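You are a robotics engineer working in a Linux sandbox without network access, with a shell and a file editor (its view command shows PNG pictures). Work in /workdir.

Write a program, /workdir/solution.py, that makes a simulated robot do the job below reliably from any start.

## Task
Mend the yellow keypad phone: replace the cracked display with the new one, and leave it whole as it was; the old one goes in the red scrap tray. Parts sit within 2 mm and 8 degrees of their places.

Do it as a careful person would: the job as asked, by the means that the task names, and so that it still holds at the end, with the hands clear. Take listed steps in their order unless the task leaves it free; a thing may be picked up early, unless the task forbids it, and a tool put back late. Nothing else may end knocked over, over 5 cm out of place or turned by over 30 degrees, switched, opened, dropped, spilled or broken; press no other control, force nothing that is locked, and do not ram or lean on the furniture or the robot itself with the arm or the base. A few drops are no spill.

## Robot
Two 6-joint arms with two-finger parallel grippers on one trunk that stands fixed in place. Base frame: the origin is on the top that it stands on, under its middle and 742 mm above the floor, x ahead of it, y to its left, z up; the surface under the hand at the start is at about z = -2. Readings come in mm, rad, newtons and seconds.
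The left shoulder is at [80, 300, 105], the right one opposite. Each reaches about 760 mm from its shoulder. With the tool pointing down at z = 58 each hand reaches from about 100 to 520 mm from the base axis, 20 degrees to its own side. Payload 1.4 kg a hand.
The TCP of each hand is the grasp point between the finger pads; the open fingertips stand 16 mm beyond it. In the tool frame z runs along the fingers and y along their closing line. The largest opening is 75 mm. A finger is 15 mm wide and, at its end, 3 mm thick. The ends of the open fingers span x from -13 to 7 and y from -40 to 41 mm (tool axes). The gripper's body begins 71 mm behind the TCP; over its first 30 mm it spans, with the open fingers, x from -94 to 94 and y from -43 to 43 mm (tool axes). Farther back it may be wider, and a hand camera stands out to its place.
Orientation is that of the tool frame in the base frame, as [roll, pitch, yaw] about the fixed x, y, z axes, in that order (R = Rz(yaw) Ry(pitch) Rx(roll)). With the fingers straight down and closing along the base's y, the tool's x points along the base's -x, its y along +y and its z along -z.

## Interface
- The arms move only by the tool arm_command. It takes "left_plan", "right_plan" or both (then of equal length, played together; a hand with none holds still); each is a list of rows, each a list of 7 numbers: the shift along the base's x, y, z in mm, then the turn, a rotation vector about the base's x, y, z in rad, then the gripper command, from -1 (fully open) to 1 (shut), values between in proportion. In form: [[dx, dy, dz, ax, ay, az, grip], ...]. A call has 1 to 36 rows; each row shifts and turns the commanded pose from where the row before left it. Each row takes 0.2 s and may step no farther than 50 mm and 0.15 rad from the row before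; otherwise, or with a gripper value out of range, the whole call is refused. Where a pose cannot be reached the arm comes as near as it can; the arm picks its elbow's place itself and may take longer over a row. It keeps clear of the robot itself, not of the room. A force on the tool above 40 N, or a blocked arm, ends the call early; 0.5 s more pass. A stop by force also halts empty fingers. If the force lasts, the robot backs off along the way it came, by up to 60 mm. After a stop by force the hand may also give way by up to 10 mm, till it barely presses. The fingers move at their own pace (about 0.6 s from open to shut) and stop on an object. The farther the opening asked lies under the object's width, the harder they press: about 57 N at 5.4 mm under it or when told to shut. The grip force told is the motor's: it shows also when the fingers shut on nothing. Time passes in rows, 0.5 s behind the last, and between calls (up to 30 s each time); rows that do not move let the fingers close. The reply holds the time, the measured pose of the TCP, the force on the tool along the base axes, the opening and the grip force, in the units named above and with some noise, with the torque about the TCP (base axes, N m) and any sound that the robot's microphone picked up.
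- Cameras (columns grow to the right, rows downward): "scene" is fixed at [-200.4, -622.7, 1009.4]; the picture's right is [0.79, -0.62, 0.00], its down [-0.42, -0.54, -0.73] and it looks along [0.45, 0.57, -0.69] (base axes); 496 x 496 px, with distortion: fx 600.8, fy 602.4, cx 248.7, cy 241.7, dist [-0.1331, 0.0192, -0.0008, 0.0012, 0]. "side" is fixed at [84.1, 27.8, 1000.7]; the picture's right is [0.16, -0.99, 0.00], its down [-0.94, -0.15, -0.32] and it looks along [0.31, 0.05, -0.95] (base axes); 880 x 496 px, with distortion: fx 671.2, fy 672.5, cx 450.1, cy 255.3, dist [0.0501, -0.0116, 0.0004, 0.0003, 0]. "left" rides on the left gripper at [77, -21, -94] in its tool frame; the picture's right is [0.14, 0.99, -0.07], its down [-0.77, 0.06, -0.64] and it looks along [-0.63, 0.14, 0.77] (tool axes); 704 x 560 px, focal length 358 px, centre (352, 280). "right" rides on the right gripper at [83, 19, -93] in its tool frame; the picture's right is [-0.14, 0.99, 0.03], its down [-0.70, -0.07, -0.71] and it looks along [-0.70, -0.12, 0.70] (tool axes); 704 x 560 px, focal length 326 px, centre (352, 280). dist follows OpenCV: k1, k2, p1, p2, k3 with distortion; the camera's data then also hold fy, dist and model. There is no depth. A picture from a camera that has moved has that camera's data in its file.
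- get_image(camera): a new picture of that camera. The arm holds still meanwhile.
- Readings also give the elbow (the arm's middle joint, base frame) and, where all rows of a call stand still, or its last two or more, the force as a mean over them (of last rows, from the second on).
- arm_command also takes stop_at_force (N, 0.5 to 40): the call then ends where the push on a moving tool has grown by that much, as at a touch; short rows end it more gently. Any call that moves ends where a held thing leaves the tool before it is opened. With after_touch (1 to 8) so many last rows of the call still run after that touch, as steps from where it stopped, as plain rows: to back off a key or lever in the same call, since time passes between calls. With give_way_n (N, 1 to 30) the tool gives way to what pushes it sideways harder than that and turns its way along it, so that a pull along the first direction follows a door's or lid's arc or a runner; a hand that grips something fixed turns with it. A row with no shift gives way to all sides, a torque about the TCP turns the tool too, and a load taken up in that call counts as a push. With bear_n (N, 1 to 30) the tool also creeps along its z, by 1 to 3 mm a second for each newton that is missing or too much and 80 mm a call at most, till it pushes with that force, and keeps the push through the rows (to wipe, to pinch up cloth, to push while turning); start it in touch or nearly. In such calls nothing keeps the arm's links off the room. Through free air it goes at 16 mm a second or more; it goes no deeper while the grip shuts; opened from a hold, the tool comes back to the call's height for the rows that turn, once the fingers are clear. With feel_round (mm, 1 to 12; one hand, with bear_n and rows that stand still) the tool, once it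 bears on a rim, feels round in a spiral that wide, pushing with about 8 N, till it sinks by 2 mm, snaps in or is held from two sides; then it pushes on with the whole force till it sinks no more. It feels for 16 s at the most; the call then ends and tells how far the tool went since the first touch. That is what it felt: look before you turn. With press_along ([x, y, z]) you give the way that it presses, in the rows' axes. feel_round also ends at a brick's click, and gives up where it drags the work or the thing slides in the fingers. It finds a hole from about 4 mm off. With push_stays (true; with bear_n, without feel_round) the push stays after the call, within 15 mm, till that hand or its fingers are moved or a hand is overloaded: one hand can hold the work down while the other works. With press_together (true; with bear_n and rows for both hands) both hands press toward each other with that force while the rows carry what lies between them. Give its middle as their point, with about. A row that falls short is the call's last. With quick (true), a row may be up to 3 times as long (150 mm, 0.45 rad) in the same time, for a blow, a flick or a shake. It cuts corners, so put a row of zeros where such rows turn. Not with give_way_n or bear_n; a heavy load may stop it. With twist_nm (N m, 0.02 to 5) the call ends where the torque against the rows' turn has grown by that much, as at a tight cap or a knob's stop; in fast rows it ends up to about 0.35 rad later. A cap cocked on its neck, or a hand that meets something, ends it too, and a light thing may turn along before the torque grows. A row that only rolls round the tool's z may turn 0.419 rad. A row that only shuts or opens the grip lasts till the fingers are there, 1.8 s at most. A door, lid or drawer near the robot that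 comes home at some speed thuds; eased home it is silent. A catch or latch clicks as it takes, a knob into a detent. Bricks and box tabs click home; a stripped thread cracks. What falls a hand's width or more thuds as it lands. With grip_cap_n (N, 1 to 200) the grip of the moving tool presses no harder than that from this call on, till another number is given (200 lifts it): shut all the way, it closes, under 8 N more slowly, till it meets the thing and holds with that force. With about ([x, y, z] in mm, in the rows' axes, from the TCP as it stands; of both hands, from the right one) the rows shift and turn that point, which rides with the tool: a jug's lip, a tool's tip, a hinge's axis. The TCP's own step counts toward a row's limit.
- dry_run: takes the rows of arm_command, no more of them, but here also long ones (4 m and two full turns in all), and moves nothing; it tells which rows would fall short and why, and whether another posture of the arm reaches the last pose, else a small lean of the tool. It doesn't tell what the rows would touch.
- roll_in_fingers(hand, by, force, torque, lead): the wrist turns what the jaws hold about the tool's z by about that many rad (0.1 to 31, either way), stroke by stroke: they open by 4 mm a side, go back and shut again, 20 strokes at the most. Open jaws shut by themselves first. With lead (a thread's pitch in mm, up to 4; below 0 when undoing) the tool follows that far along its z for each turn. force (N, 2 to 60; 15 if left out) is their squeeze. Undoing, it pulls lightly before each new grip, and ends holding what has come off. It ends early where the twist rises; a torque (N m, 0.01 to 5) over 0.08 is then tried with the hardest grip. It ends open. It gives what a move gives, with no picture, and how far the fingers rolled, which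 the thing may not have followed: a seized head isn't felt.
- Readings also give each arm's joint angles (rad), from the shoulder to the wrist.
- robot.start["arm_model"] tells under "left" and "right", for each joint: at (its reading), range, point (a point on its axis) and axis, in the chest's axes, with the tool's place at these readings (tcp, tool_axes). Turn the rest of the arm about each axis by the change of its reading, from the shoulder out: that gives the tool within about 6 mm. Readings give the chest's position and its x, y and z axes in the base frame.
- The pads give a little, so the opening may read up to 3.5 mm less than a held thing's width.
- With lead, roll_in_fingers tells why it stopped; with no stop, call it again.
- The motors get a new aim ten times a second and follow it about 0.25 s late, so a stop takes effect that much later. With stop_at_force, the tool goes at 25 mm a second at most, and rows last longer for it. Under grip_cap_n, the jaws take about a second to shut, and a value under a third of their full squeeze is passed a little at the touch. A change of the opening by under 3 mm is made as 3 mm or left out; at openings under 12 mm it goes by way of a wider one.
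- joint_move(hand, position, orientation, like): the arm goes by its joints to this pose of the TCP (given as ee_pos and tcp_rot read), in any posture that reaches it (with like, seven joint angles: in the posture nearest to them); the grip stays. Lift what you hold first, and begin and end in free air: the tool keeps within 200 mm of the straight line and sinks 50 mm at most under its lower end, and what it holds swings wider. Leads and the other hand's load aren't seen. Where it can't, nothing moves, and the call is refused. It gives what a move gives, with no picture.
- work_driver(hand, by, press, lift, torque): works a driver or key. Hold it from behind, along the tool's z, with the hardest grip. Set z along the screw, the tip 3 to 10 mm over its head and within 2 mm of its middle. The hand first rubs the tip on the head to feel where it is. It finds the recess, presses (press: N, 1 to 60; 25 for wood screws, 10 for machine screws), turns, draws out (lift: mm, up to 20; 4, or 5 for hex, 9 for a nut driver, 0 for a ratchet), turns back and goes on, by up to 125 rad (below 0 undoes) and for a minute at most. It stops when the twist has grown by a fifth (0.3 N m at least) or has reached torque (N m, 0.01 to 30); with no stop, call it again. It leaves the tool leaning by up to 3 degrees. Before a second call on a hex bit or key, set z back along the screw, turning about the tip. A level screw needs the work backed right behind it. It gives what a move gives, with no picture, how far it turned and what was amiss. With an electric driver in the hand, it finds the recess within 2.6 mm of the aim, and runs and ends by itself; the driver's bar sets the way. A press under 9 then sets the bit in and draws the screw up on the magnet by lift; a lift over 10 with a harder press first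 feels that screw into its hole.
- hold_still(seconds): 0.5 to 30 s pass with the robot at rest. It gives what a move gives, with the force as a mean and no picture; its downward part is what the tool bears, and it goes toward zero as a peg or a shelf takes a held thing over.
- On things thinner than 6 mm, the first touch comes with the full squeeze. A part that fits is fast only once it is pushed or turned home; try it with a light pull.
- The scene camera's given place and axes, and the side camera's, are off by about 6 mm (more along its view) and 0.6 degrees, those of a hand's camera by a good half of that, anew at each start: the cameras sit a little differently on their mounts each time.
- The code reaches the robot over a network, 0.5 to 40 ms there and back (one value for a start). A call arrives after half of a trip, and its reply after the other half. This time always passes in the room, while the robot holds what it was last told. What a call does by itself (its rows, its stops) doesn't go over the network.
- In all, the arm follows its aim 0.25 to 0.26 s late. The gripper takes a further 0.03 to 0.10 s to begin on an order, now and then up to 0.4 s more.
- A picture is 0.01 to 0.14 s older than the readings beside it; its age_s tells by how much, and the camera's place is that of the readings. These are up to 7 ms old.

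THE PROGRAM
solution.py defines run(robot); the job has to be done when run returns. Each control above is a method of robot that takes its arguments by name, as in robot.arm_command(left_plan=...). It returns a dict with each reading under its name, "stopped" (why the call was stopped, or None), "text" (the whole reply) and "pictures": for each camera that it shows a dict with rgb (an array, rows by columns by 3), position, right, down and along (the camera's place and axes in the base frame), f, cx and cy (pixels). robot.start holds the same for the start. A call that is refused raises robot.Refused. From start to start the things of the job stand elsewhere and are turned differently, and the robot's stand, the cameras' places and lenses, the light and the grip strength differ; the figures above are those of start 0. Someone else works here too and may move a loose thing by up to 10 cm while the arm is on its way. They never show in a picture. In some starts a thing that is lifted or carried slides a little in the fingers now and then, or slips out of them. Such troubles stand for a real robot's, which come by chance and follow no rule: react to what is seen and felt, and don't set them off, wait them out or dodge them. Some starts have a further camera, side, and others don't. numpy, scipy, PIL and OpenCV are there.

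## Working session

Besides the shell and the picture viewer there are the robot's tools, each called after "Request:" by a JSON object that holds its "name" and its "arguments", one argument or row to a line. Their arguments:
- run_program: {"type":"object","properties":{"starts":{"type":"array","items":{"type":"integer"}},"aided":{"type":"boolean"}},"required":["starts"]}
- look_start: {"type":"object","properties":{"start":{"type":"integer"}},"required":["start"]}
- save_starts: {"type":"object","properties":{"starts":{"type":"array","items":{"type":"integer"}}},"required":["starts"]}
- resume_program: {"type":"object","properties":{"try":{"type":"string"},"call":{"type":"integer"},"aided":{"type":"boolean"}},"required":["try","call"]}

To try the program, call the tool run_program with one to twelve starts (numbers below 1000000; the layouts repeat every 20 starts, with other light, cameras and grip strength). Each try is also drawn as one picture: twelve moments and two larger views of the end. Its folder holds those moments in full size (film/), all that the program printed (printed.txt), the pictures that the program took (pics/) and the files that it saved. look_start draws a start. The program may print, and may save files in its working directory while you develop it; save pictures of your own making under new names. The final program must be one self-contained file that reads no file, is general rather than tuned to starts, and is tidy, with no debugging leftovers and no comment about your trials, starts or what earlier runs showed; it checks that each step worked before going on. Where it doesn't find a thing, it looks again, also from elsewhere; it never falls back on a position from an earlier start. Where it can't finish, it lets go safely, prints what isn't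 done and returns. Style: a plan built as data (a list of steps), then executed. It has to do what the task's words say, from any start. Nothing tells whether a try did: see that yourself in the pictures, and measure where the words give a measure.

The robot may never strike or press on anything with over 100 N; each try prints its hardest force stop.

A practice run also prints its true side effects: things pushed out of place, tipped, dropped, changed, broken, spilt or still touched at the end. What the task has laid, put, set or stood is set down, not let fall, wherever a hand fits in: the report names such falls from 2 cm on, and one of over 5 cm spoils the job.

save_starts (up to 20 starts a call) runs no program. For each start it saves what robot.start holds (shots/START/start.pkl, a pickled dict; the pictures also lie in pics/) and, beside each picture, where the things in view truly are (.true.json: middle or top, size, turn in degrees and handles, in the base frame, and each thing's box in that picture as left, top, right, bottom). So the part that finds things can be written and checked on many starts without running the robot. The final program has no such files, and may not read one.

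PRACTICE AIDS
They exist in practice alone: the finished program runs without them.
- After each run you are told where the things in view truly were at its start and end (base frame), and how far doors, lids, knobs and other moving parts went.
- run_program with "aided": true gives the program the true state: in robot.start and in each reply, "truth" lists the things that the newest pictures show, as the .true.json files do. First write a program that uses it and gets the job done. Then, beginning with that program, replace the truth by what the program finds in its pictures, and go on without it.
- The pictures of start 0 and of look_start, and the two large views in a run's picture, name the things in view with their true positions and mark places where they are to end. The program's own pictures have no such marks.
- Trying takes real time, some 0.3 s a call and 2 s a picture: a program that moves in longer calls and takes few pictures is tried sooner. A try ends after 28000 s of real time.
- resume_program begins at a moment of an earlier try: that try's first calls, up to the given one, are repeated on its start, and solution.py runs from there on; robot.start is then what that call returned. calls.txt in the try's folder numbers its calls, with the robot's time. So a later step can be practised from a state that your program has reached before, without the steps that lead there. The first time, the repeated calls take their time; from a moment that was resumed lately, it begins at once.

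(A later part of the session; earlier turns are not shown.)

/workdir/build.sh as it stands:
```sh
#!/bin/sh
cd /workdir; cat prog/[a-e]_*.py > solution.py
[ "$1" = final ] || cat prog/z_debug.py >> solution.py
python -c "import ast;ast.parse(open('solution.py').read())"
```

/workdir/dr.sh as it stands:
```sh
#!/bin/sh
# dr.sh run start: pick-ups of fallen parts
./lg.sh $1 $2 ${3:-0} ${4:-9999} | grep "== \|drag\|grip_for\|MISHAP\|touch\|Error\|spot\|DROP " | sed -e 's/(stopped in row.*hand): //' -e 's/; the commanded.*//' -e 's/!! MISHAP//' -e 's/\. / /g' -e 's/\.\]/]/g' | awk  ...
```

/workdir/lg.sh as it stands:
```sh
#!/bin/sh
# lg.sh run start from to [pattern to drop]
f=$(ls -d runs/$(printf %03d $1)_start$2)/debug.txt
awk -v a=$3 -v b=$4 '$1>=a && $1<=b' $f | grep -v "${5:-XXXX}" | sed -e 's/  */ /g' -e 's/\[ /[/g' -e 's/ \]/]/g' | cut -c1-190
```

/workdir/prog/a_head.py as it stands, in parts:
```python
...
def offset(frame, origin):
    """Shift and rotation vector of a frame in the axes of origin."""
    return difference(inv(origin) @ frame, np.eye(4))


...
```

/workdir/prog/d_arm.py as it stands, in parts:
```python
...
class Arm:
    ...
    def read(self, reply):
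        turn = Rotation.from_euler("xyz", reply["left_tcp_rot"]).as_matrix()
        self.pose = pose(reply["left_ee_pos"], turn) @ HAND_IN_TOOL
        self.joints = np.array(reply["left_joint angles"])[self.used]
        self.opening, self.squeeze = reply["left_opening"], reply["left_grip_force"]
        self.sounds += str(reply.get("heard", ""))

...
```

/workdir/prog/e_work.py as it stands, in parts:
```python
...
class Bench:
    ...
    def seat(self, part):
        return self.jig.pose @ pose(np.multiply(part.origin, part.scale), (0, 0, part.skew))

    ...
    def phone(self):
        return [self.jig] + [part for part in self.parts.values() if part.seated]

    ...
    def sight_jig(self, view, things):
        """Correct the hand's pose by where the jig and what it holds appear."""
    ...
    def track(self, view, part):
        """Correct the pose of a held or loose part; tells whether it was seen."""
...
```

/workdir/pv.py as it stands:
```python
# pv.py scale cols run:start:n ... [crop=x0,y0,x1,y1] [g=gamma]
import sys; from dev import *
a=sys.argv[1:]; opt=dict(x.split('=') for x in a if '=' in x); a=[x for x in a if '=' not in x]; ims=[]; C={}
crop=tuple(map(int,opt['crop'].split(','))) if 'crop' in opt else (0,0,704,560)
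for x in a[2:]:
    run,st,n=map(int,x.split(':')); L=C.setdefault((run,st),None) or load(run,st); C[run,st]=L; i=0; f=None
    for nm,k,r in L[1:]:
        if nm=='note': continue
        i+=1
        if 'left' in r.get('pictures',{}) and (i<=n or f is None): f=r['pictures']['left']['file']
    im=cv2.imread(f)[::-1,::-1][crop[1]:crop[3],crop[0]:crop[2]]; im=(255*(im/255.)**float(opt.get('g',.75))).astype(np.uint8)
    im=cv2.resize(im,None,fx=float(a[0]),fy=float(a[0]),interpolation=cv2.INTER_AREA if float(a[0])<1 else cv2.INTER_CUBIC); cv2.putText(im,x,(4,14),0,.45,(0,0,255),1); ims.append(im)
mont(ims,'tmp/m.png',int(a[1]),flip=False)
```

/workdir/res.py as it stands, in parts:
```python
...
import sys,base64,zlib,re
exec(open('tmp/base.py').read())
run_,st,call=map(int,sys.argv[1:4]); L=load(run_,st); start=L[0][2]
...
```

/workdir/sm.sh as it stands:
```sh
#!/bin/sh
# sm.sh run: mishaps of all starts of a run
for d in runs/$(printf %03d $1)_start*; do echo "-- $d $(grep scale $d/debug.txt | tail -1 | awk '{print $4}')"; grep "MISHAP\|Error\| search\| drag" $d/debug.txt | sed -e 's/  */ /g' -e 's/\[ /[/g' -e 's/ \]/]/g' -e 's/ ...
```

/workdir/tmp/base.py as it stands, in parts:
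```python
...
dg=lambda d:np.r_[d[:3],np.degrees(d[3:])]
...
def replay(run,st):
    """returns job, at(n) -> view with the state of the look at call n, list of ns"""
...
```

```bash
cd /workdir && ./dr.sh 73 77 0 999 420 | head -12; ./lg.sh 73 77 0 999 | grep "misfit new"; ./sm.sh 71 6 | grep -A6 "start61\|start71\|start78\|start65\|start72" | grep -v "start6[2347]\|battery" | cut -c1-110; ./lg.sh 71 61 0 999 | grep "misfit board"; ./lg.sh 71 71 0 999 | grep "misfit board"
```

```text
1 scrap cracked display: spot 0.97;  [81 57 5 -23 0 -3] 0.0 by [-48 -0] D 0.0; touch [81 59 9];  [66 61 5 -21 -0 -0] 0.0 by [-80 0] P 0.0; touch [102 67 2];  [7 69 -2 0 0 -1] 0.0 by [-8 0] P 0.0; touch [44 69 -2];  [7 69 -2 0 0 -1] 0.0 by [8 -0] P 0.0; touch [-29 69 -2]; grip_for [9.26 1.2]; something keeps the fingers from the cracked display;
80 scrap cracked display:  [7 69 -2 0 0 -1] 0.0 by [-48 1] P 0.0; touch [44 69 -2];  [-19 69 -2 0 0 -1] 0.0 by [-48 17] D 0.0; touch [-19 69 2];  [-44 78 -3 0 0 -1] 0.0 by [-32 -9] D 0.0; touch [-44 78 1];  [-69 69 -3 0 0 -1] 0.0 by [-8 16] D 0.0; touch [-69 69 1]; grip_for [0 0]; something is in the way of the hand [0.94, 0.33, 0.58, 0.33, 0.91];
155 scrap cracked display:  [-76 94 -13 0 -11 -1] 0.0 by [0 3] D 0.0; touch [-77 94 -9];  [-76 95 -13 1 -12 -1] 0.0 by [-0 -24] D 0.0; touch [-77 95 -9];  [-82 68 -2 0 -1 -1] 0.0 by [48 15] D 0.0; touch [-82 68 2];  [-58 76 -2 0 0 -1] 0.0 by [8 -0] P 0.0; touch [-94 76 -2]; grip_for [0 0]; spot 0.84; spot 0.86;
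247 lay_in new display: the new display is not in its seat;
306 lay_in new display:
344 mount board : the held thing left the tool;
364 mount board :
415 snap_on cradle :
446 snap_on speaker :
479 snap_on antenna :
507 mount battery :
303 1248 misfit new display free [1.05 -1.84 -0.01 0. 0. 3.12]
344 1328 misfit new display free [-0.07 0.25 -0.09 0. 0. -0.07]
-- runs/071_start61 0.9463
383 784  the board is not in its seat 
--
-- runs/071_start65 0.9498
224 402  the arm stopped the held thing left the tool
378 740  the arm stopped the held thing left the tool
384 748 drag from [-21. -104. 11. 0. 0. -0.] 12.0 by [-8. 0.] P 12.0
-- runs/071_start71 1.0179
384 770  the board is not in its seat 
-- runs/071_start72 0.9627
232 427  the arm stopped the held thing left the tool
297 554  the arm stopped the held thing left the tool
303 562 drag from [-116. -161. 13. 0. 0. -5.] 12.0 by [-48. 4.] P 12.0
-- runs/071_start73 0.9315
--
-- runs/071_start78 1.0123
 78 122  the phone has come out of the jig [0.99, 1.0, 0.36, 1.0]
146 242  the phone has come out of the jig [1.0, 1.0, 0.24, 1.0]
383 784 misfit board held [0.17 -0.15 1.7 0.23 0.63 -0.21]
399 818 misfit board held [0.03 0.25 0.3 0.17 0.18 0.11]
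402 822 misfit board free [0.17 0.26 0.03 0. 0. 0.06]
384 770 misfit board held [-0.41 0.17 1.75 0.18 0.05 -0.07]
408 817 misfit board held [0.16 0.34 0.6 -0.16 -0.01 0.11]
411 821 misfit board free [0.17 0.27 0.02 0. 0. 0.]
```

```bash
cd /workdir && ./build.sh && cp -r prog prog_v6
```

```text
(no output)
```

Request:
{"name": "run_program", "arguments": {
  "starts": [79,80,81,82,83,84,85,86,87,88,89,90]
}}

```text
start 79: the program ran to its end; ended at 1120 s after 577 calls; force stops 0; side effects: none; picture: runs/074_start79/film.png
truly, at the start (base frame, mm): new display middle [366.0, -32.0, 6.0], turned -104.0 degrees; keypad phone front middle [283.0, 113.0, 21.0], turned -92.0 degrees; yellow phone cover middle [283.0, 113.0, 26.0], turned -92.0 degrees; red scrap tray top [353.0, 254.0, -2.0], turned -111.0 degrees; phone earpiece middle [387.0, -306.0, 8.0], turned -92.0 degrees; front camera middle [388.0, -263.0, 8.0], turned -92.0 degrees; rear camera middle [385.0, -350.0, 9.0], turned -92.0 degrees; red scrap tray middle [353.0, 254.0, 4.0], turned -111.0 degrees; headphone jack middle [390.0, -222.0, 8.0], turned -92.0 degrees; large shield middle [329.0, -265.0, 7.0], turned -92.0 degrees; small main board middle [327.0, -331.0, 7.0], turned -92.0 degrees; small shield middle [331.0, -218.0, 7.0], turned -92.0 degrees; sim reader middle [266.0, -261.0, 8.0], turned -92.0 degrees; blue parts mat middle [275.0, -282.0, 0.0], turned -92.0 degrees; memory card reader middle [267.0, -217.0, 8.0], turned -92.0 degrees; vibration motor middle [212.0, -259.0, 8.0], turned -92.0 degrees
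truly, at the end (base frame, mm): new display middle [303.0, 112.0, 21.0], turned -92.0 degrees; keypad phone front middle [283.0, 113.0, 21.0], turned -92.0 degrees; yellow phone cover middle [283.0, 113.0, 26.0], turned -92.0 degrees; cracked display middle [355.0, 257.0, 0.0], turned -110.0 degrees; red scrap tray top [353.0, 254.0, -2.0], turned -111.0 degrees; phone earpiece middle [387.0, -306.0, 8.0], turned -92.0 degrees; front camera middle [388.0, -263.0, 8.0], turned -92.0 degrees; rear camera middle [385.0, -350.0, 9.0], turned -92.0 degrees; headphone jack middle [390.0, -222.0, 8.0], turned -92.0 degrees; large shield middle [329.0, -265.0, 7.0], turned -92.0 degrees; small main board middle [327.0, -331.0, 7.0], turned -92.0 degrees; small shield middle [331.0, -218.0, 7.0], turned -92.0 degrees; sim reader middle [266.0, -261.0, 8.0], turned -92.0 degrees; blue parts mat middle [275.0, -282.0, 0.0], turned -92.0 degrees; grey parts mat middle [267.0, -38.0, -1.0], turned -104.0 degrees; memory card reader middle [267.0, -217.0, 8.0], turned -92.0 degrees
park battery: the arm stopped (stopped in row 13 (left hand): the held thing left the tool; the commanded pose is now the measured one)
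snap_on cover: the cover is not in its seat
The phone is mended and the cracked display lies in the tray.

start 80: the program ran to its end; ended at 1020 s after 524 calls; force stops 0; side effects: none; picture: runs/074_start80/film.png
truly, at the start (base frame, mm): new display middle [440.0, 91.0, 11.0], turned -90.0 degrees; keypad phone front middle [360.0, 244.0, 27.0], turned -86.0 degrees; yellow phone cover middle [360.0, 244.0, 31.0], turned -86.0 degrees; red scrap tray top [424.0, 398.0, 2.0], turned -93.0 degrees; small main board middle [445.0, -197.0, 11.0], turned -86.0 degrees; small phone frame middle [333.0, -206.0, 11.0], turned -86.0 degrees; red scrap tray middle [424.0, 398.0, 9.0], turned -93.0 degrees; rear camera middle [503.0, -211.0, 12.0], turned -86.0 degrees; blue parts mat middle [391.0, -150.0, 4.0], turned -86.0 degrees; phone earpiece middle [500.0, -165.0, 11.0], turned -86.0 degrees; sim reader middle [380.0, -128.0, 11.0], turned -86.0 degrees; large shield middle [441.0, -126.0, 11.0], turned -86.0 degrees; vibration motor middle [328.0, -132.0, 11.0], turned -86.0 degrees; front camera middle [497.0, -119.0, 11.0], turned -86.0 degrees; leaflet middle [638.0, 277.0, 128.0], turned -85.0 degrees; memory card reader middle [377.0, -82.0, 11.0], turned -86.0 degrees
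truly, at the end (base frame, mm): new display middle [381.0, 245.0, 26.0], turned -86.0 degrees; keypad phone front middle [360.0, 244.0, 27.0], turned -86.0 degrees; yellow phone cover middle [360.0, 244.0, 31.0], turned -86.0 degrees; cracked display middle [430.0, 399.0, 4.0], turned -95.0 degrees; red scrap tray top [424.0, 398.0, 2.0], turned -93.0 degrees; small main board middle [445.0, -197.0, 11.0], turned -86.0 degrees; small phone frame middle [333.0, -206.0, 11.0], turned -86.0 degrees; rear camera middle [503.0, -211.0, 12.0], turned -86.0 degrees; blue parts mat middle [391.0, -150.0, 4.0], turned -86.0 degrees; phone earpiece middle [500.0, -165.0, 11.0], turned -86.0 degrees; sim reader middle [380.0, -128.0, 11.0], turned -86.0 degrees; large shield middle [441.0, -126.0, 11.0], turned -86.0 degrees; vibration motor middle [328.0, -132.0, 11.0], turned -86.0 degrees; grey parts mat middle [352.0, 59.0, 4.0], turned -90.0 degrees; red scrap tray middle [424.0, 398.0, 9.0], turned -93.0 degrees; front camera middle [497.0, -119.0, 11.0], turned -86.0 degrees
mount board: the board is not in its seat
The phone is mended and the cracked display lies in the tray.

start 81: the program ran to its end; ended at 674 s after 360 calls; force stops 0; side effects: none; picture: runs/074_start81/film.png
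truly, at the start (base frame, mm): new display middle [338.0, -2.0, 11.0], turned -84.0 degrees; keypad phone front middle [314.0, 113.0, 26.0], turned -95.0 degrees; yellow phone cover middle [314.0, 113.0, 30.0], turned -95.0 degrees; red scrap tray top [433.0, 250.0, 2.0], turned -82.0 degrees; phone earpiece middle [387.0, -313.0, 11.0], turned -95.0 degrees; front camera middle [391.0, -266.0, 11.0], turned -95.0 degrees; red scrap tray middle [433.0, 250.0, 8.0], turned -82.0 degrees; rear camera middle [382.0, -359.0, 11.0], turned -95.0 degrees; headphone jack middle [395.0, -222.0, 11.0], turned -95.0 degrees; large shield middle [335.0, -265.0, 10.0], turned -95.0 degrees; small main board middle [328.0, -336.0, 10.0], turned -95.0 degrees; small shield middle [340.0, -215.0, 10.0], turned -95.0 degrees; sim reader middle [274.0, -257.0, 11.0], turned -95.0 degrees; blue parts mat middle [282.0, -280.0, 3.0], turned -95.0 degrees; memory card reader middle [279.0, -211.0, 11.0], turned -95.0 degrees; vibration motor middle [223.0, -253.0, 11.0], turned -95.0 degrees
truly, at the end (base frame, mm): new display middle [334.0, 111.0, 25.0], turned -96.0 degrees; long circuit board middle [314.0, 113.0, 28.0], turned -96.0 degrees; blue phone battery middle [194.0, 111.0, 1.0], turned -96.0 degrees; keypad phone front middle [314.0, 113.0, 26.0], turned -95.0 degrees; speaker module middle [279.0, 297.0, 1.0], turned -96.0 degrees; antenna module middle [218.0, 173.0, 1.0], turned -96.0 degrees; battery cradle middle [311.0, 113.0, 31.0], turned -95.0 degrees; yellow phone cover middle [303.0, 226.0, 5.0], turned -96.0 degrees; cracked display middle [436.0, 251.0, 4.0], turned -78.0 degrees; red scrap tray top [433.0, 250.0, 2.0], turned -82.0 degrees; phone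 earpiece middle [387.0, -313.0, 11.0], turned -95.0 degrees; front camera middle [391.0, -266.0, 11.0], turned -95.0 degrees; rear camera middle [382.0, -359.0, 11.0], turned -95.0 degrees; headphone jack middle [395.0, -222.0, 11.0], turned -95.0 degrees; large shield middle [335.0, -265.0, 10.0], turned -95.0 degrees; small main board middle [328.0, -336.0, 10.0], turned -95.0 degrees
e 1664, in <lambda>
    if not attempt(job, f"{verb} {name}", lambda: getattr(job, verb)(job.parts.get(name))):
                                                  ~~~~~~~~~~~~~~~~~~^^^^^^^^^^^^^^^^^^^^^
  File "solution.py", line 1697, in g
    r = f(*a, **k)
  File "solution.py", line 1624, in snap_on
    self.touch(raised(self.seat(part), part.extent[2]), width=26)
    ~~~~~~~~~~^^^^^^^^^^^^^^^^^^^^^^^^^^^^^^^^^^^^^^^^^^^^^^^^^^^
  File "solution.py", line 1696, in g
    if before: before(*a, **k)
               ~~~~~~^^^^^^^^^
TypeError: <lambda>() got an unexpected keyword argument 'width'

start 82: the program ran to its end; ended at 1081 s after 553 calls; force stops 0; side effects: none; picture: runs/074_start82/film.png
truly, at the start (base frame, mm): new display middle [426.0, -15.0, 5.0], turned -95.0 degrees; keypad phone front middle [366.0, 121.0, 20.0], turned -97.0 degrees; yellow phone cover middle [366.0, 121.0, 24.0], turned -97.0 degrees; red scrap tray top [454.0, 276.0, -4.0], turned -106.0 degrees; phone earpiece middle [431.0, -306.0, 4.0], turned -97.0 degrees; large shield middle [378.0, -259.0, 4.0], turned -97.0 degrees; front camera middle [437.0, -262.0, 4.0], turned -97.0 degrees; small main board middle [370.0, -326.0, 4.0], turned -97.0 degrees; rear camera middle [426.0, -350.0, 5.0], turned -97.0 degrees; red scrap tray middle [454.0, 276.0, 2.0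], turned -106.0 degrees; headphone jack middle [442.0, -221.0, 4.0], turned -97.0 degrees; small shield middle [384.0, -211.0, 4.0], turned -97.0 degrees; sim reader middle [315.0, -249.0, 4.0], turned -97.0 degrees; blue parts mat middle [322.0, -271.0, -3.0], turned -97.0 degrees; memory card reader middle [321.0, -205.0, 4.0], turned -97.0 degrees; small phone frame middle [253.0, -313.0, 4.0], turned -97.0 degrees
truly, at the end (base frame, mm): new display middle [387.0, 118.0, 19.0], turned -97.0 degrees; keypad phone front middle [366.0, 121.0, 20.0], turned -97.0 degrees; yellow phone cover middle [366.0, 121.0, 24.0], turned -97.0 degrees; cracked display middle [456.0, 273.0, -2.0], turned -106.0 degrees; red scrap tray top [454.0, 276.0, -4.0], turned -106.0 degrees; phone earpiece middle [431.0, -306.0, 4.0], turned -97.0 degrees; large shield middle [378.0, -259.0, 4.0], turned -97.0 degrees; front camera middle [437.0, -262.0, 4.0], turned -97.0 degrees; small main board middle [370.0, -326.0, 4.0], turned -97.0 degrees; rear camera middle [426.0, -350.0, 5.0], turned -97.0 degrees; headphone jack middle [442.0, -221.0, 4.0], turned -97.0 degrees; small shield middle [384.0, -211.0, 4.0], turned -97.0 degrees; sim reader middle [315.0, -249.0, 4.0], turned -97.0 degrees; blue parts mat middle [322.0, -271.0, -3.0], turned -97.0 degrees; memory card reader middle [321.0, -205.0, 4.0], turned -97.0 degrees; small phone frame middle [253.0, -313.0, 4.0], turned -97.0 degrees
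mount board: the board is not in its seat
The phone is mended and the cracked display lies in the tray.

start 83: the program ran to its end; ended at 926 s after 461 calls; force stops 0; side effects: none; picture: runs/074_start83/film.png
truly, at the start (base frame, mm): new display middle [428.0, -78.0, 13.0], turned -105.0 degrees; keypad phone front middle [383.0, 86.0, 29.0], turned -96.0 degrees; yellow phone cover middle [383.0, 86.0, 34.0], turned -96.0 degrees; red scrap tray top [488.0, 190.0, 4.0], turned 78.0 degrees; large shield middle [403.0, -291.0, 12.0], turned -96.0 degrees; small shield middle [408.0, -238.0, 12.0], turned -96.0 degrees; front camera middle [459.0, -293.0, 13.0], turned -96.0 degrees; sim reader middle [342.0, -283.0, 13.0], turned -96.0 degrees; phone earpiece middle [454.0, -342.0, 13.0], turned -96.0 degrees; small main board middle [395.0, -366.0, 12.0], turned -96.0 degrees; blue parts mat middle [349.0, -307.0, 5.0], turned -96.0 degrees; headphone jack middle [464.0, -246.0, 13.0], turned -96.0 degrees; memory card reader middle [347.0, -234.0, 13.0], turned -96.0 degrees; rear camera middle [450.0, -390.0, 13.0], turned -96.0 degrees; vibration motor middle [290.0, -278.0, 13.0], turned -96.0 degrees; small phone frame middle [282.0, -357.0, 13.0], turned -96.0 degrees
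truly, at the end (base frame, mm): new display middle [404.0, 84.0, 28.0], turned -96.0 degrees; long circuit board middle [383.0, 86.0, 31.0], turned -96.0 degrees; blue phone battery middle [253.0, 99.0, 2.0], turned -96.0 degrees; keypad phone front middle [383.0, 86.0, 29.0], turned -96.0 degrees; speaker module middle [229.0, 160.0, 3.0], turned -96.0 degrees; antenna module middle [268.0, 157.0, 3.0], turned -96.0 degrees; battery cradle middle [380.0, 86.0, 35.0], turned -98.0 degrees; yellow phone cover middle [353.0, 189.0, 7.0], turned -96.0 degrees; cracked display middle [491.0, 192.0, 6.0], turned -105.0 degrees; red scrap tray top [488.0, 190.0, 4.0], turned 78.0 degrees; large shield middle [403.0, -291.0, 12.0], turned -96.0 degrees; small shield middle [408.0, -238.0, 12.0], turned -96.0 degrees; front camera middle [459.0, -293.0, 13.0], turned -96.0 degrees; sim reader middle [342.0, -283.0, 13.0], turned -96.0 degrees; phone earpiece middle [454.0, -342.0, 13.0], turned -96.0 degrees; small main board middle [395.0, -366.0, 12.0], turned -96.0 degrees
park cradle: the arm stopped (stopped in row 4 (left hand): the held thing left the tool; the commanded pose is now the measured one)
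e 1664, in <lambda>
    if not attempt(job, f"{verb} {name}", lambda: getattr(job, verb)(job.parts.get(name))):
                                                  ~~~~~~~~~~~~~~~~~~^^^^^^^^^^^^^^^^^^^^^
  File "solution.py", line 1697, in g
    r = f(*a, **k)
  File "solution.py", line 1624, in snap_on
    self.touch(raised(self.seat(part), part.extent[2]), width=26)
    ~~~~~~~~~~^^^^^^^^^^^^^^^^^^^^^^^^^^^^^^^^^^^^^^^^^^^^^^^^^^^
  File "solution.py", line 1696, in g
    if before: before(*a, **k)
               ~~~~~~^^^^^^^^^
TypeError: <lambda>() got an unexpected keyword argument 'width'

start 84: the program ran to its end; ended at 1072 s after 538 calls; force stops 0; side effects: none; picture: runs/074_start84/film.png
truly, at the start (base frame, mm): new display middle [439.0, 1.0, 6.0], turned -102.0 degrees; keypad phone front middle [339.0, 134.0, 21.0], turned -93.0 degrees; yellow phone cover middle [339.0, 134.0, 25.0], turned -93.0 degrees; red scrap tray top [410.0, 295.0, -4.0], turned -95.0 degrees; red scrap tray middle [410.0, 295.0, 3.0], turned -95.0 degrees; small main board middle [379.0, -316.0, 4.0], turned -93.0 degrees; phone earpiece middle [439.0, -289.0, 4.0], turned -93.0 degrees; large shield middle [382.0, -242.0, 4.0], turned -93.0 degrees; rear camera middle [437.0, -338.0, 5.0], turned -93.0 degrees; front camera middle [441.0, -240.0, 4.0], turned -93.0 degrees; blue parts mat middle [327.0, -261.0, -3.0], turned -93.0 degrees; sim reader middle [318.0, -237.0, 4.0], turned -93.0 degrees; small shield middle [384.0, -189.0, 4.0], turned -93.0 degrees; headphone jack middle [443.0, -194.0, 4.0], turned -93.0 degrees; memory card reader middle [320.0, -188.0, 4.0], turned -93.0 degrees; small phone frame middle [261.0, -313.0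, 4.0], turned -93.0 degrees
truly, at the end (base frame, mm): new display middle [361.0, 133.0, 20.0], turned -92.0 degrees; keypad phone front middle [339.0, 134.0, 21.0], turned -93.0 degrees; yellow phone cover middle [339.0, 134.0, 25.0], turned -93.0 degrees; cracked display middle [414.0, 297.0, -2.0], turned -92.0 degrees; red scrap tray top [410.0, 295.0, -4.0], turned -95.0 degrees; small main board middle [379.0, -316.0, 4.0], turned -93.0 degrees; phone earpiece middle [439.0, -289.0, 4.0], turned -93.0 degrees; large shield middle [382.0, -242.0, 4.0], turned -93.0 degrees; rear camera middle [437.0, -338.0, 5.0], turned -93.0 degrees; front camera middle [441.0, -240.0, 4.0], turned -93.0 degrees; blue parts mat middle [327.0, -261.0, -3.0], turned -93.0 degrees; sim reader middle [318.0, -237.0, 4.0], turned -93.0 degrees; small shield middle [384.0, -189.0, 4.0], turned -93.0 degrees; headphone jack middle [443.0, -194.0, 4.0], turned -93.0 degrees; memory card reader middle [320.0, -188.0, 4.0], turned -93.0 degrees; small phone frame middle [261.0, -313.0, 4.0], turned -93.0 degrees
The phone is mended and the cracked display lies in the tray.

start 85: the program ran to its end; ended at 1048 s after 532 calls; force stops 0; side effects: none; picture: runs/074_start85/film.png
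truly, at the start (base frame, mm): new display middle [426.0, 53.0, 8.0], turned -95.0 degrees; keypad phone front middle [356.0, 169.0, 22.0], turned -95.0 degrees; yellow phone cover middle [356.0, 169.0, 26.0], turned -95.0 degrees; red scrap tray top [461.0, 331.0, -2.0], turned -92.0 degrees; rear camera middle [429.0, -297.0, 9.0], turned -95.0 degrees; small main board middle [375.0, -276.0, 7.0], turned -95.0 degrees; phone earpiece middle [433.0, -255.0, 8.0], turned -95.0 degrees; red scrap tray middle [461.0, 331.0, 5.0], turned -92.0 degrees; large shield middle [381.0, -211.0, 8.0], turned -95.0 degrees; front camera middle [436.0, -212.0, 8.0], turned -95.0 degrees; blue parts mat middle [328.0, -225.0, 0.0], turned -95.0 degrees; sim reader middle [321.0, -204.0, 8.0], turned -95.0 degrees; headphone jack middle [440.0, -171.0, 8.0], turned -95.0 degrees; small shield middle [384.0, -165.0, 8.0], turned -95.0 degrees; small phone frame middle [264.0, -269.0, 8.0], turned -95.0 degrees; memory card reader middle [324.0, -162.0, 8.0], turned -95.0 degrees
truly, at the end (base frame, mm): new display middle [376.0, 167.0, 21.0], turned -95.0 degrees; keypad phone front middle [356.0, 169.0, 22.0], turned -95.0 degrees; yellow phone cover middle [356.0, 169.0, 26.0], turned -95.0 degrees; cracked display middle [462.0, 332.0, 0.0], turned -95.0 degrees; red scrap tray top [461.0, 331.0, -2.0], turned -92.0 degrees; rear camera middle [429.0, -297.0, 9.0], turned -95.0 degrees; small main board middle [375.0, -276.0, 7.0], turned -95.0 degrees; phone earpiece middle [433.0, -255.0, 8.0], turned -95.0 degrees; large shield middle [381.0, -211.0, 8.0], turned -95.0 degrees; front camera middle [436.0, -212.0, 8.0], turned -95.0 degrees; blue parts mat middle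 [328.0, -225.0, 0.0], turned -95.0 degrees; sim reader middle [321.0, -204.0, 8.0], turned -95.0 degrees; headphone jack middle [440.0, -171.0, 8.0], turned -95.0 degrees; small shield middle [384.0, -165.0, 8.0], turned -95.0 degrees; grey parts mat middle [333.0, 30.0, 0.0], turned -95.0 degrees; small phone frame middle [264.0, -269.0, 8.0], turned -95.0 degrees
park cradle: the arm stopped (stopped in row 4 (left hand): the held thing left the tool; the commanded pose is now the measured one)
The phone is mended and the cracked display lies in the tray.

start 86: the program ran to its end; ended at 781 s after 395 calls; force stops 0; side effects: none; picture: runs/074_start86/film.png
truly, at the start (base frame, mm): new display middle [341.0, 32.0, 9.0], turned -82.0 degrees; keypad phone front middle [228.0, 170.0, 25.0], turned -76.0 degrees; yellow phone cover middle [228.0, 170.0, 30.0], turned -76.0 degrees; red scrap tray top [297.0, 329.0, -1.0], turned -81.0 degrees; red scrap tray middle [297.0, 329.0, 5.0], turned -81.0 degrees; small main board middle [390.0, -250.0, 8.0], turned -76.0 degrees; rear camera middle [451.0, -254.0, 9.0], turned -76.0 degrees; phone earpiece middle [440.0, -208.0, 8.0], turned -76.0 degrees; large shield middle [373.0, -181.0, 8.0], turned -76.0 degrees; blue parts mat middle [326.0, -213.0, 1.0], turned -76.0 degrees; small phone frame middle [277.0, -279.0, 9.0], turned -76.0 degrees; leaflet middle [477.0, 281.0, 123.0], turned -79.0 degrees; front camera middle [429.0, -163.0, 9.0], turned -76.0 degrees; sim reader middle [311.0, -193.0, 8.0], turned -76.0 degrees; vibration motor middle [259.0, -206.0, 8.0], turned -76.0 degrees; small shield middle [361.0, -131.0, 8.0], turned -76.0 degrees
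truly, at the end (base frame, mm): new display middle [249.0, 175.0, 25.0], turned -77.0 degrees; long circuit board middle [228.0, 170.0, 28.0], turned -76.0 degrees; blue phone battery middle [122.0, 105.0, -2.0], turned -76.0 degrees; keypad phone front middle [228.0, 170.0, 25.0], turned -76.0 degrees; speaker module middle [140.0, -62.0, 10.0], turned -83.0 degrees; antenna module middle [217.0, 260.0, -2.0], turned -76.0 degrees; battery cradle middle [224.0, 169.0, 32.0], turned -76.0 degrees; yellow phone cover middle [228.0, -50.0, 10.0], turned -83.0 degrees; cracked display middle [296.0, 331.0, 1.0], turned -76.0 degrees; red scrap tray top [297.0, 329.0, -1.0], turned -81.0 degrees; small main board middle [390.0, -250.0, 8.0], turned -76.0 degrees; rear camera middle [451.0, -254.0, 9.0], turned -76.0 degrees; phone earpiece middle [440.0, -208.0, 8.0], turned -76.0 degrees; large shield middle [373.0, -181.0, 8.0], turned -76.0 degrees; blue parts mat middle [326.0, -213.0, 1.0], turned -76.0 degrees; small phone frame middle [277.0, -279.0, 9.0], turned -76.0 degrees
e 1664, in <lambda>
    if not attempt(job, f"{verb} {name}", lambda: getattr(job, verb)(job.parts.get(name))):
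                                                  ~~~~~~~~~~~~~~~~~~^^^^^^^^^^^^^^^^^^^^^
  File "solution.py", line 1697, in g
    r = f(*a, **k)
  File "solution.py", line 1624, in snap_on
    self.touch(raised(self.seat(part), part.extent[2]), width=26)
    ~~~~~~~~~~^^^^^^^^^^^^^^^^^^^^^^^^^^^^^^^^^^^^^^^^^^^^^^^^^^^
  File "solution.py", line 1696, in g
    if before: before(*a, **k)
               ~~~~~~^^^^^^^^^
TypeError: <lambda>() got an unexpected keyword argument 'width'

start 87: the program ran to its end; ended at 723 s after 395 calls; force stops 0; side effects: none; picture: runs/074_start87/film.png
truly, at the start (base frame, mm): new display middle [450.0, 43.0, 12.0], turned -78.0 degrees; keypad phone front middle [325.0, 141.0, 31.0], turned -82.0 degrees; yellow phone cover middle [325.0, 141.0, 35.0], turned -82.0 degrees; red scrap tray top [381.0, 315.0, 4.0], turned -80.0 degrees; red scrap tray middle [381.0, 315.0, 10.0], turned -80.0 degrees; small main board middle [449.0, -289.0, 12.0], turned -82.0 degrees; blue parts mat middle [384.0, -249.0, 5.0], turned -82.0 degrees; sim reader middle [371.0, -230.0, 12.0], turned -82.0 degrees; small phone frame middle [322.0, -309.0, 12.0], turned -82.0 degrees; large shield middle [440.0, -222.0, 12.0], turned -82.0 degrees; memory card reader middle [364.0, -186.0, 12.0], turned -82.0 degrees; rear camera middle [516.0, -298.0, 13.0], turned -82.0 degrees; phone earpiece middle [509.0, -253.0, 12.0], turned -82.0 degrees; small shield middle [433.0, -174.0, 12.0], turned -82.0 degrees; front camera middle [503.0, -209.0, 13.0], turned -82.0 degrees; headphone jack middle [498.0, -167.0, 12.0], turned -82.0 degrees
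truly, at the end (base frame, mm): new display middle [450.0, 43.0, 12.0], turned -78.0 degrees; key mat middle [299.0, 138.0, 30.0], turned -82.0 degrees; long circuit board middle [326.0, 140.0, 36.0], turned -83.0 degrees; blue phone battery middle [189.0, 109.0, 3.0], turned -82.0 degrees; keypad phone front middle [325.0, 141.0, 31.0], turned -82.0 degrees; speaker module middle [129.0, 100.0, 3.0], turned -82.0 degrees; antenna module middle [298.0, 325.0, 3.0], turned -82.0 degrees; battery cradle middle [158.0, 178.0, 2.0], turned -82.0 degrees; yellow phone cover middle [260.0, 245.0, 7.0], turned -82.0 degrees; red scrap tray top [381.0, 315.0, 4.0], turned -80.0 degrees; small main board middle [449.0, -289.0, 12.0], turned -82.0 degrees; blue parts mat middle [384.0, -249.0, 5.0], turned -82.0 degrees; sim reader middle [371.0, -230.0, 12.0], turned -82.0 degrees; small phone frame middle [322.0, -309.0, 12.0], turned -82.0 degrees; large shield middle [440.0, -222.0, 12.0], turned -82.0 degrees; memory card reader middle [364.0, -186.0, 12.0], turned -82.0 degrees
park board: the arm stopped (stopped in row 13 (left hand): the held thing left the tool; the commanded pose is now the measured one)
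park board: the board is not where it was
park board: the board is not where it was
park board: the board is not where it was
park board: the board was not found
park board: the board is not where it was
park board: the board was not found
park board: the board is not where it was
park board: the board was not found
park board: the board is not where it was
Not done: park board, scrap cracked display, lay_in new display, mount board, snap_on cradle, snap_on speaker, snap_on antenna, mount battery, snap_on cover

start 88: the program ran to its end; ended at 959 s after 506 calls; force stops 0; side effects: none; picture: runs/074_start88/film.png
truly, at the start (base frame, mm): new display middle [352.0, 80.0, 4.0], turned -83.0 degrees; yellow phone cover middle [236.0, 191.0, 21.0], turned -76.0 degrees; red scrap tray top [287.0, 374.0, -5.0], turned -72.0 degrees; leaflet middle [484.0, 299.0, 118.0], turned -78.0 degrees; small main board middle [405.0, -224.0, 3.0], turned -76.0 degrees; rear camera middle [471.0, -226.0, 4.0], turned -76.0 degrees; small phone frame middle [281.0, -257.0, 3.0], turned -76.0 degrees; phone earpiece middle [461.0, -182.0, 3.0], turned -76.0 degrees; blue parts mat middle [336.0, -191.0, -4.0], turned -76.0 degrees; large shield middle [389.0, -158.0, 3.0], turned -76.0 degrees; sim reader middle [321.0, -173.0, 3.0], turned -76.0 degrees; front camera middle [450.0, -139.0, 3.0], turned -76.0 degrees; vibration motor middle [264.0, -188.0, 3.0], turned -76.0 degrees; small shield middle [377.0, -111.0, 3.0], turned -76.0 degrees; memory card reader middle [310.0, -130.0, 3.0], turned -76.0 degrees; red scrap tray middle [287.0, 374.0, 1.0], turned -72.0 degrees
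truly, at the end (base frame, mm): new display middle [255.0, 195.0, 17.0], turned -76.0 degrees; keypad phone front middle [236.0, 191.0, 17.0], turned -76.0 degrees; yellow phone cover middle [236.0, 191.0, 21.0], turned -76.0 degrees; cracked display middle [290.0, 378.0, -4.0], turned -67.0 degrees; red scrap tray top [287.0, 374.0, -5.0], turned -72.0 degrees; small main board middle [405.0, -224.0, 3.0], turned -76.0 degrees; rear camera middle [471.0, -226.0, 4.0], turned -76.0 degrees; small phone frame middle [281.0, -257.0, 3.0], turned -76.0 degrees; phone earpiece middle [461.0, -182.0, 3.0], turned -76.0 degrees; blue parts mat middle [336.0, -191.0, -4.0], turned -76.0 degrees; large shield middle [389.0, -158.0, 3.0], turned -76.0 degrees; grey parts mat middle [267.0, 42.0, -4.0], turned -83.0 degrees; sim reader middle [321.0, -173.0, 3.0], turned -76.0 degrees; front camera middle [450.0, -139.0, 3.0], turned -76.0 degrees; vibration motor middle [264.0, -188.0, 3.0], turned -76.0 degrees; small shield middle [377.0, -111.0, 3.0], turned -76.0 degrees
The phone is mended and the cracked display lies in the tray.

start 89: the program ran to its end; ended at 1012 s after 525 calls; force stops 0; side effects: none; picture: runs/074_start89/film.png
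truly, at the start (base frame, mm): new display middle [341.0, 113.0, 10.0], turned -79.0 degrees; yellow phone cover middle [227.0, 232.0, 31.0], turned -76.0 degrees; red scrap tray top [275.0, 414.0, 1.0], turned -74.0 degrees; leaflet middle [503.0, 254.0, 123.0], turned -78.0 degrees; small main board middle [393.0, -188.0, 10.0], turned -76.0 degrees; rear camera middle [451.0, -193.0, 11.0], turned -76.0 degrees; small phone frame middle [285.0, -218.0, 10.0], turned -76.0 degrees; phone earpiece middle [439.0, -146.0, 10.0], turned -76.0 degrees; blue parts mat middle [330.0, -149.0, 3.0], turned -76.0 degrees; large shield middle [374.0, -116.0, 10.0], turned -76.0 degrees; sim reader middle [315.0, -129.0, 10.0], turned -76.0 degrees; front camera middle [427.0, -98.0, 10.0], turned -76.0 degrees; vibration motor middle [266.0, -142.0, 10.0], turned -76.0 degrees; grey parts mat middle [254.0, 66.0, 3.0], turned -79.0 degrees; leaflet middle [649.0, -288.0, 123.0], turned -75.0 degrees; red scrap tray middle [275.0, 414.0, 8.0], turned -74.0 degrees
truly, at the end (base frame, mm): new display middle [248.0, 237.0, 26.0], turned -76.0 degrees; keypad phone front middle [227.0, 232.0, 27.0], turned -76.0 degrees; yellow phone cover middle [227.0, 232.0, 31.0], turned -76.0 degrees; cracked display middle [278.0, 417.0, 3.0], turned -76.0 degrees; red scrap tray top [275.0, 414.0, 1.0], turned -74.0 degrees; small main board middle [393.0, -188.0, 10.0], turned -76.0 degrees; rear camera middle [451.0, -193.0, 11.0], turned -76.0 degrees; grey parts mat middle [254.0, 66.0, 3.0], turned -79.0 degrees; small phone frame middle [285.0, -218.0, 10.0], turned -76.0 degrees; phone earpiece middle [439.0, -146.0, 10.0], turned -76.0 degrees; blue parts mat middle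 [330.0, -149.0, 3.0], turned -76.0 degrees; large shield middle [374.0, -116.0, 10.0], turned -76.0 degrees; sim reader middle [315.0, -129.0, 10.0], turned -76.0 degrees; front camera middle [427.0, -98.0, 10.0], turned -76.0 degrees; vibration motor middle [266.0, -142.0, 10.0], turned -76.0 degrees; leaflet middle [649.0, -288.0, 123.0], turned -75.0 degrees
park cradle: the arm stopped (stopped in row 5 (left hand): the held thing left the tool; the commanded pose is now the measured one)
The phone is mended and the cracked display lies in the tray.

start 90: the program ran to its end; ended at 1230 s after 587 calls; force stops 0; side effects: none; picture: runs/074_start90/film.png
truly, at the start (base frame, mm): new display middle [371.0, -52.0, 12.0], turned -88.0 degrees; keypad phone front middle [311.0, 95.0, 29.0], turned -91.0 degrees; yellow phone cover middle [311.0, 95.0, 34.0], turned -91.0 degrees; red scrap tray top [407.0, 255.0, 2.0], turned -97.0 degrees; front camera middle [428.0, -280.0, 13.0], turned -91.0 degrees; large shield middle [365.0, -283.0, 12.0], turned -91.0 degrees; red scrap tray middle [407.0, 255.0, 9.0], turned -97.0 degrees; phone earpiece middle [427.0, -323.0, 12.0], turned -91.0 degrees; headphone jack middle [429.0, -239.0, 13.0], turned -91.0 degrees; small shield middle [366.0, -236.0, 12.0], turned -91.0 degrees; small main board middle [364.0, -348.0, 12.0], turned -91.0 degrees; rear camera middle [426.0, -366.0, 13.0], turned -91.0 degrees; sim reader middle [297.0, -279.0, 12.0], turned -91.0 degrees; blue parts mat middle [307.0, -300.0, 4.0], turned -91.0 degrees; memory card reader middle [298.0, -236.0, 12.0], turned -91.0 degrees; vibration motor middle [239.0, -278.0, 12.0], turned -91.0 degrees
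truly, at the end (base frame, mm): new display middle [333.0, 95.0, 29.0], turned -91.0 degrees; keypad phone front middle [311.0, 95.0, 29.0], turned -91.0 degrees; yellow phone cover middle [311.0, 95.0, 34.0], turned -91.0 degrees; cracked display middle [412.0, 254.0, 4.0], turned -100.0 degrees; red scrap tray top [407.0, 255.0, 2.0], turned -97.0 degrees; front camera middle [428.0, -280.0, 13.0], turned -91.0 degrees; large shield middle [365.0, -283.0, 12.0], turned -91.0 degrees; phone earpiece middle [427.0, -323.0, 12.0], turned -91.0 degrees; headphone jack middle [429.0, -239.0, 13.0], turned -91.0 degrees; small shield middle [366.0, -236.0, 12.0], turned -91.0 degrees; small main board middle [364.0, -348.0, 12.0], turned -91.0 degrees; rear camera middle [426.0, -366.0, 13.0], turned -91.0 degrees; sim reader middle [297.0, -279.0, 12.0], turned -91.0 degrees; blue parts mat middle [307.0, -300.0, 4.0], turned -91.0 degrees; memory card reader middle [298.0, -236.0, 12.0], turned -91.0 degrees; vibration motor middle [239.0, -278.0, 12.0], turned -91.0 degrees
The phone is mended and the cracked display lies in the tray.
```

```bash
cd /workdir && sed -i 's/before=lambda j, t, \*a: _say(.  touch./before=lambda j, t, *a, **k: _say("  touch"/' prog/z_debug.py && grep -n '"touch"' prog/z_debug.py; a=$(grep "== park board" runs/074_start87/debug.txt | head -1 | awk '{print $1}'); ./lg.sh 74 87 $((a+10)) $((a+52)) "settle\|travel\|grip " | cut -c1-170
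```

```text
54:_wrap(Handler, "touch", before=lambda j, t, *a, **k: _say("  touch", np.round(offset(t, j.jig.pose)[:3])))
253 471 see [0.92] hand-part [-3.04 -0.02 -1.51 -0.18 0.09 -0.04]
253 471 lift board
254 474 HEARD None stopped in row 13 (left hand): the held thing left the tool; the commanded pose is now the measured one [0.8, 0.6, 0.0]
254 474 !! MISHAP the arm stopped (stopped in row 13 (left hand): the held thing left the tool; the commanded pose is now the measured one) 
254 474 recover
257 480 == park board
257 480 grasp board
258 480 approach board
264 489 LOST board [0.97, 0.35, 0.51, 0.51, 0.43, 0.35, 0.51, 0.39, 0.43]
264 489 !! MISHAP the board is not where it was [0.97, 0.35, 0.51, 0.51, 0.43, 0.35, 0.51, 0.39, 0.43]
264 489 recover
267 494 == park board
267 494 grasp board
268 495 approach board
273 503 LOST board [0.99, 0.36, 0.52, 0.47, 0.27, 0.36, 0.52, 0.36, 0.27]
273 503 !! MISHAP the board is not where it was [0.99, 0.36, 0.52, 0.47, 0.27, 0.36, 0.52, 0.36, 0.27]
273 503 recover
276 509 == park board
276 509 grasp board
277 509 approach board
282 517 LOST board [0.99, 0.34, 0.51, 0.47, 0.29, 0.34, 0.51, 0.35, 0.29]
282 517 !! MISHAP the board is not where it was [0.99, 0.34, 0.51, 0.47, 0.29, 0.34, 0.51, 0.35, 0.29]
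282 517 recover
285 522 == park board
285 522 grasp board
286 523 approach board
288 525 LOST board [0.99, 0.36, 0.51, 0.52, 0.47, 0.36, 0.51, 0.52, 0.47]
288 525 spot board 0.0 0.99 
288 525 search board
290 528 spot board 0.0 0.27 
292 532 spot board 0.0 0 
294 536 spot board 0.0 0.38 
```

```bash
cd /workdir && cat > tmp/t.py <<'E'
exec(open('tmp/base.py').read())
j,at,ns=replay(74,87); p=j.parts['board']
for n in [n for n in ns if 255<n<275]:
    v=at(n); a=dg(offset(p.pose,j.seat(p))); j.sight_jig(v,j.phone()); r=j.track(v,p); print(n,p.fallen,a,r,dg(offset(p.pose,j.seat(p))))
E
timeout 500 python - < tmp/t.py; python pv.py 1.4 2 74:87:260 74:87:264 crop=150,180,580,560
```

```text
260 True [-1.39 -1.05 11.11  0.22 -0.35 -0.17] True [ 0.64 -1.75  3.69  0.    0.   -0.42]
264 False [ 0.64 -1.75  0.    0.    0.   -0.42] False [ 0.64 -1.75  0.    0.    0.   -0.42]
270 False [ 0.64 -1.75  0.    0.    0.   -0.42] True [ 2.52 -1.56  0.1   2.27 -2.06  0.24]
273 False [ 2.52 -1.56  0.    2.27 -2.06  0.24] False [ 2.52 -1.56  0.    2.27 -2.06  0.24]
```

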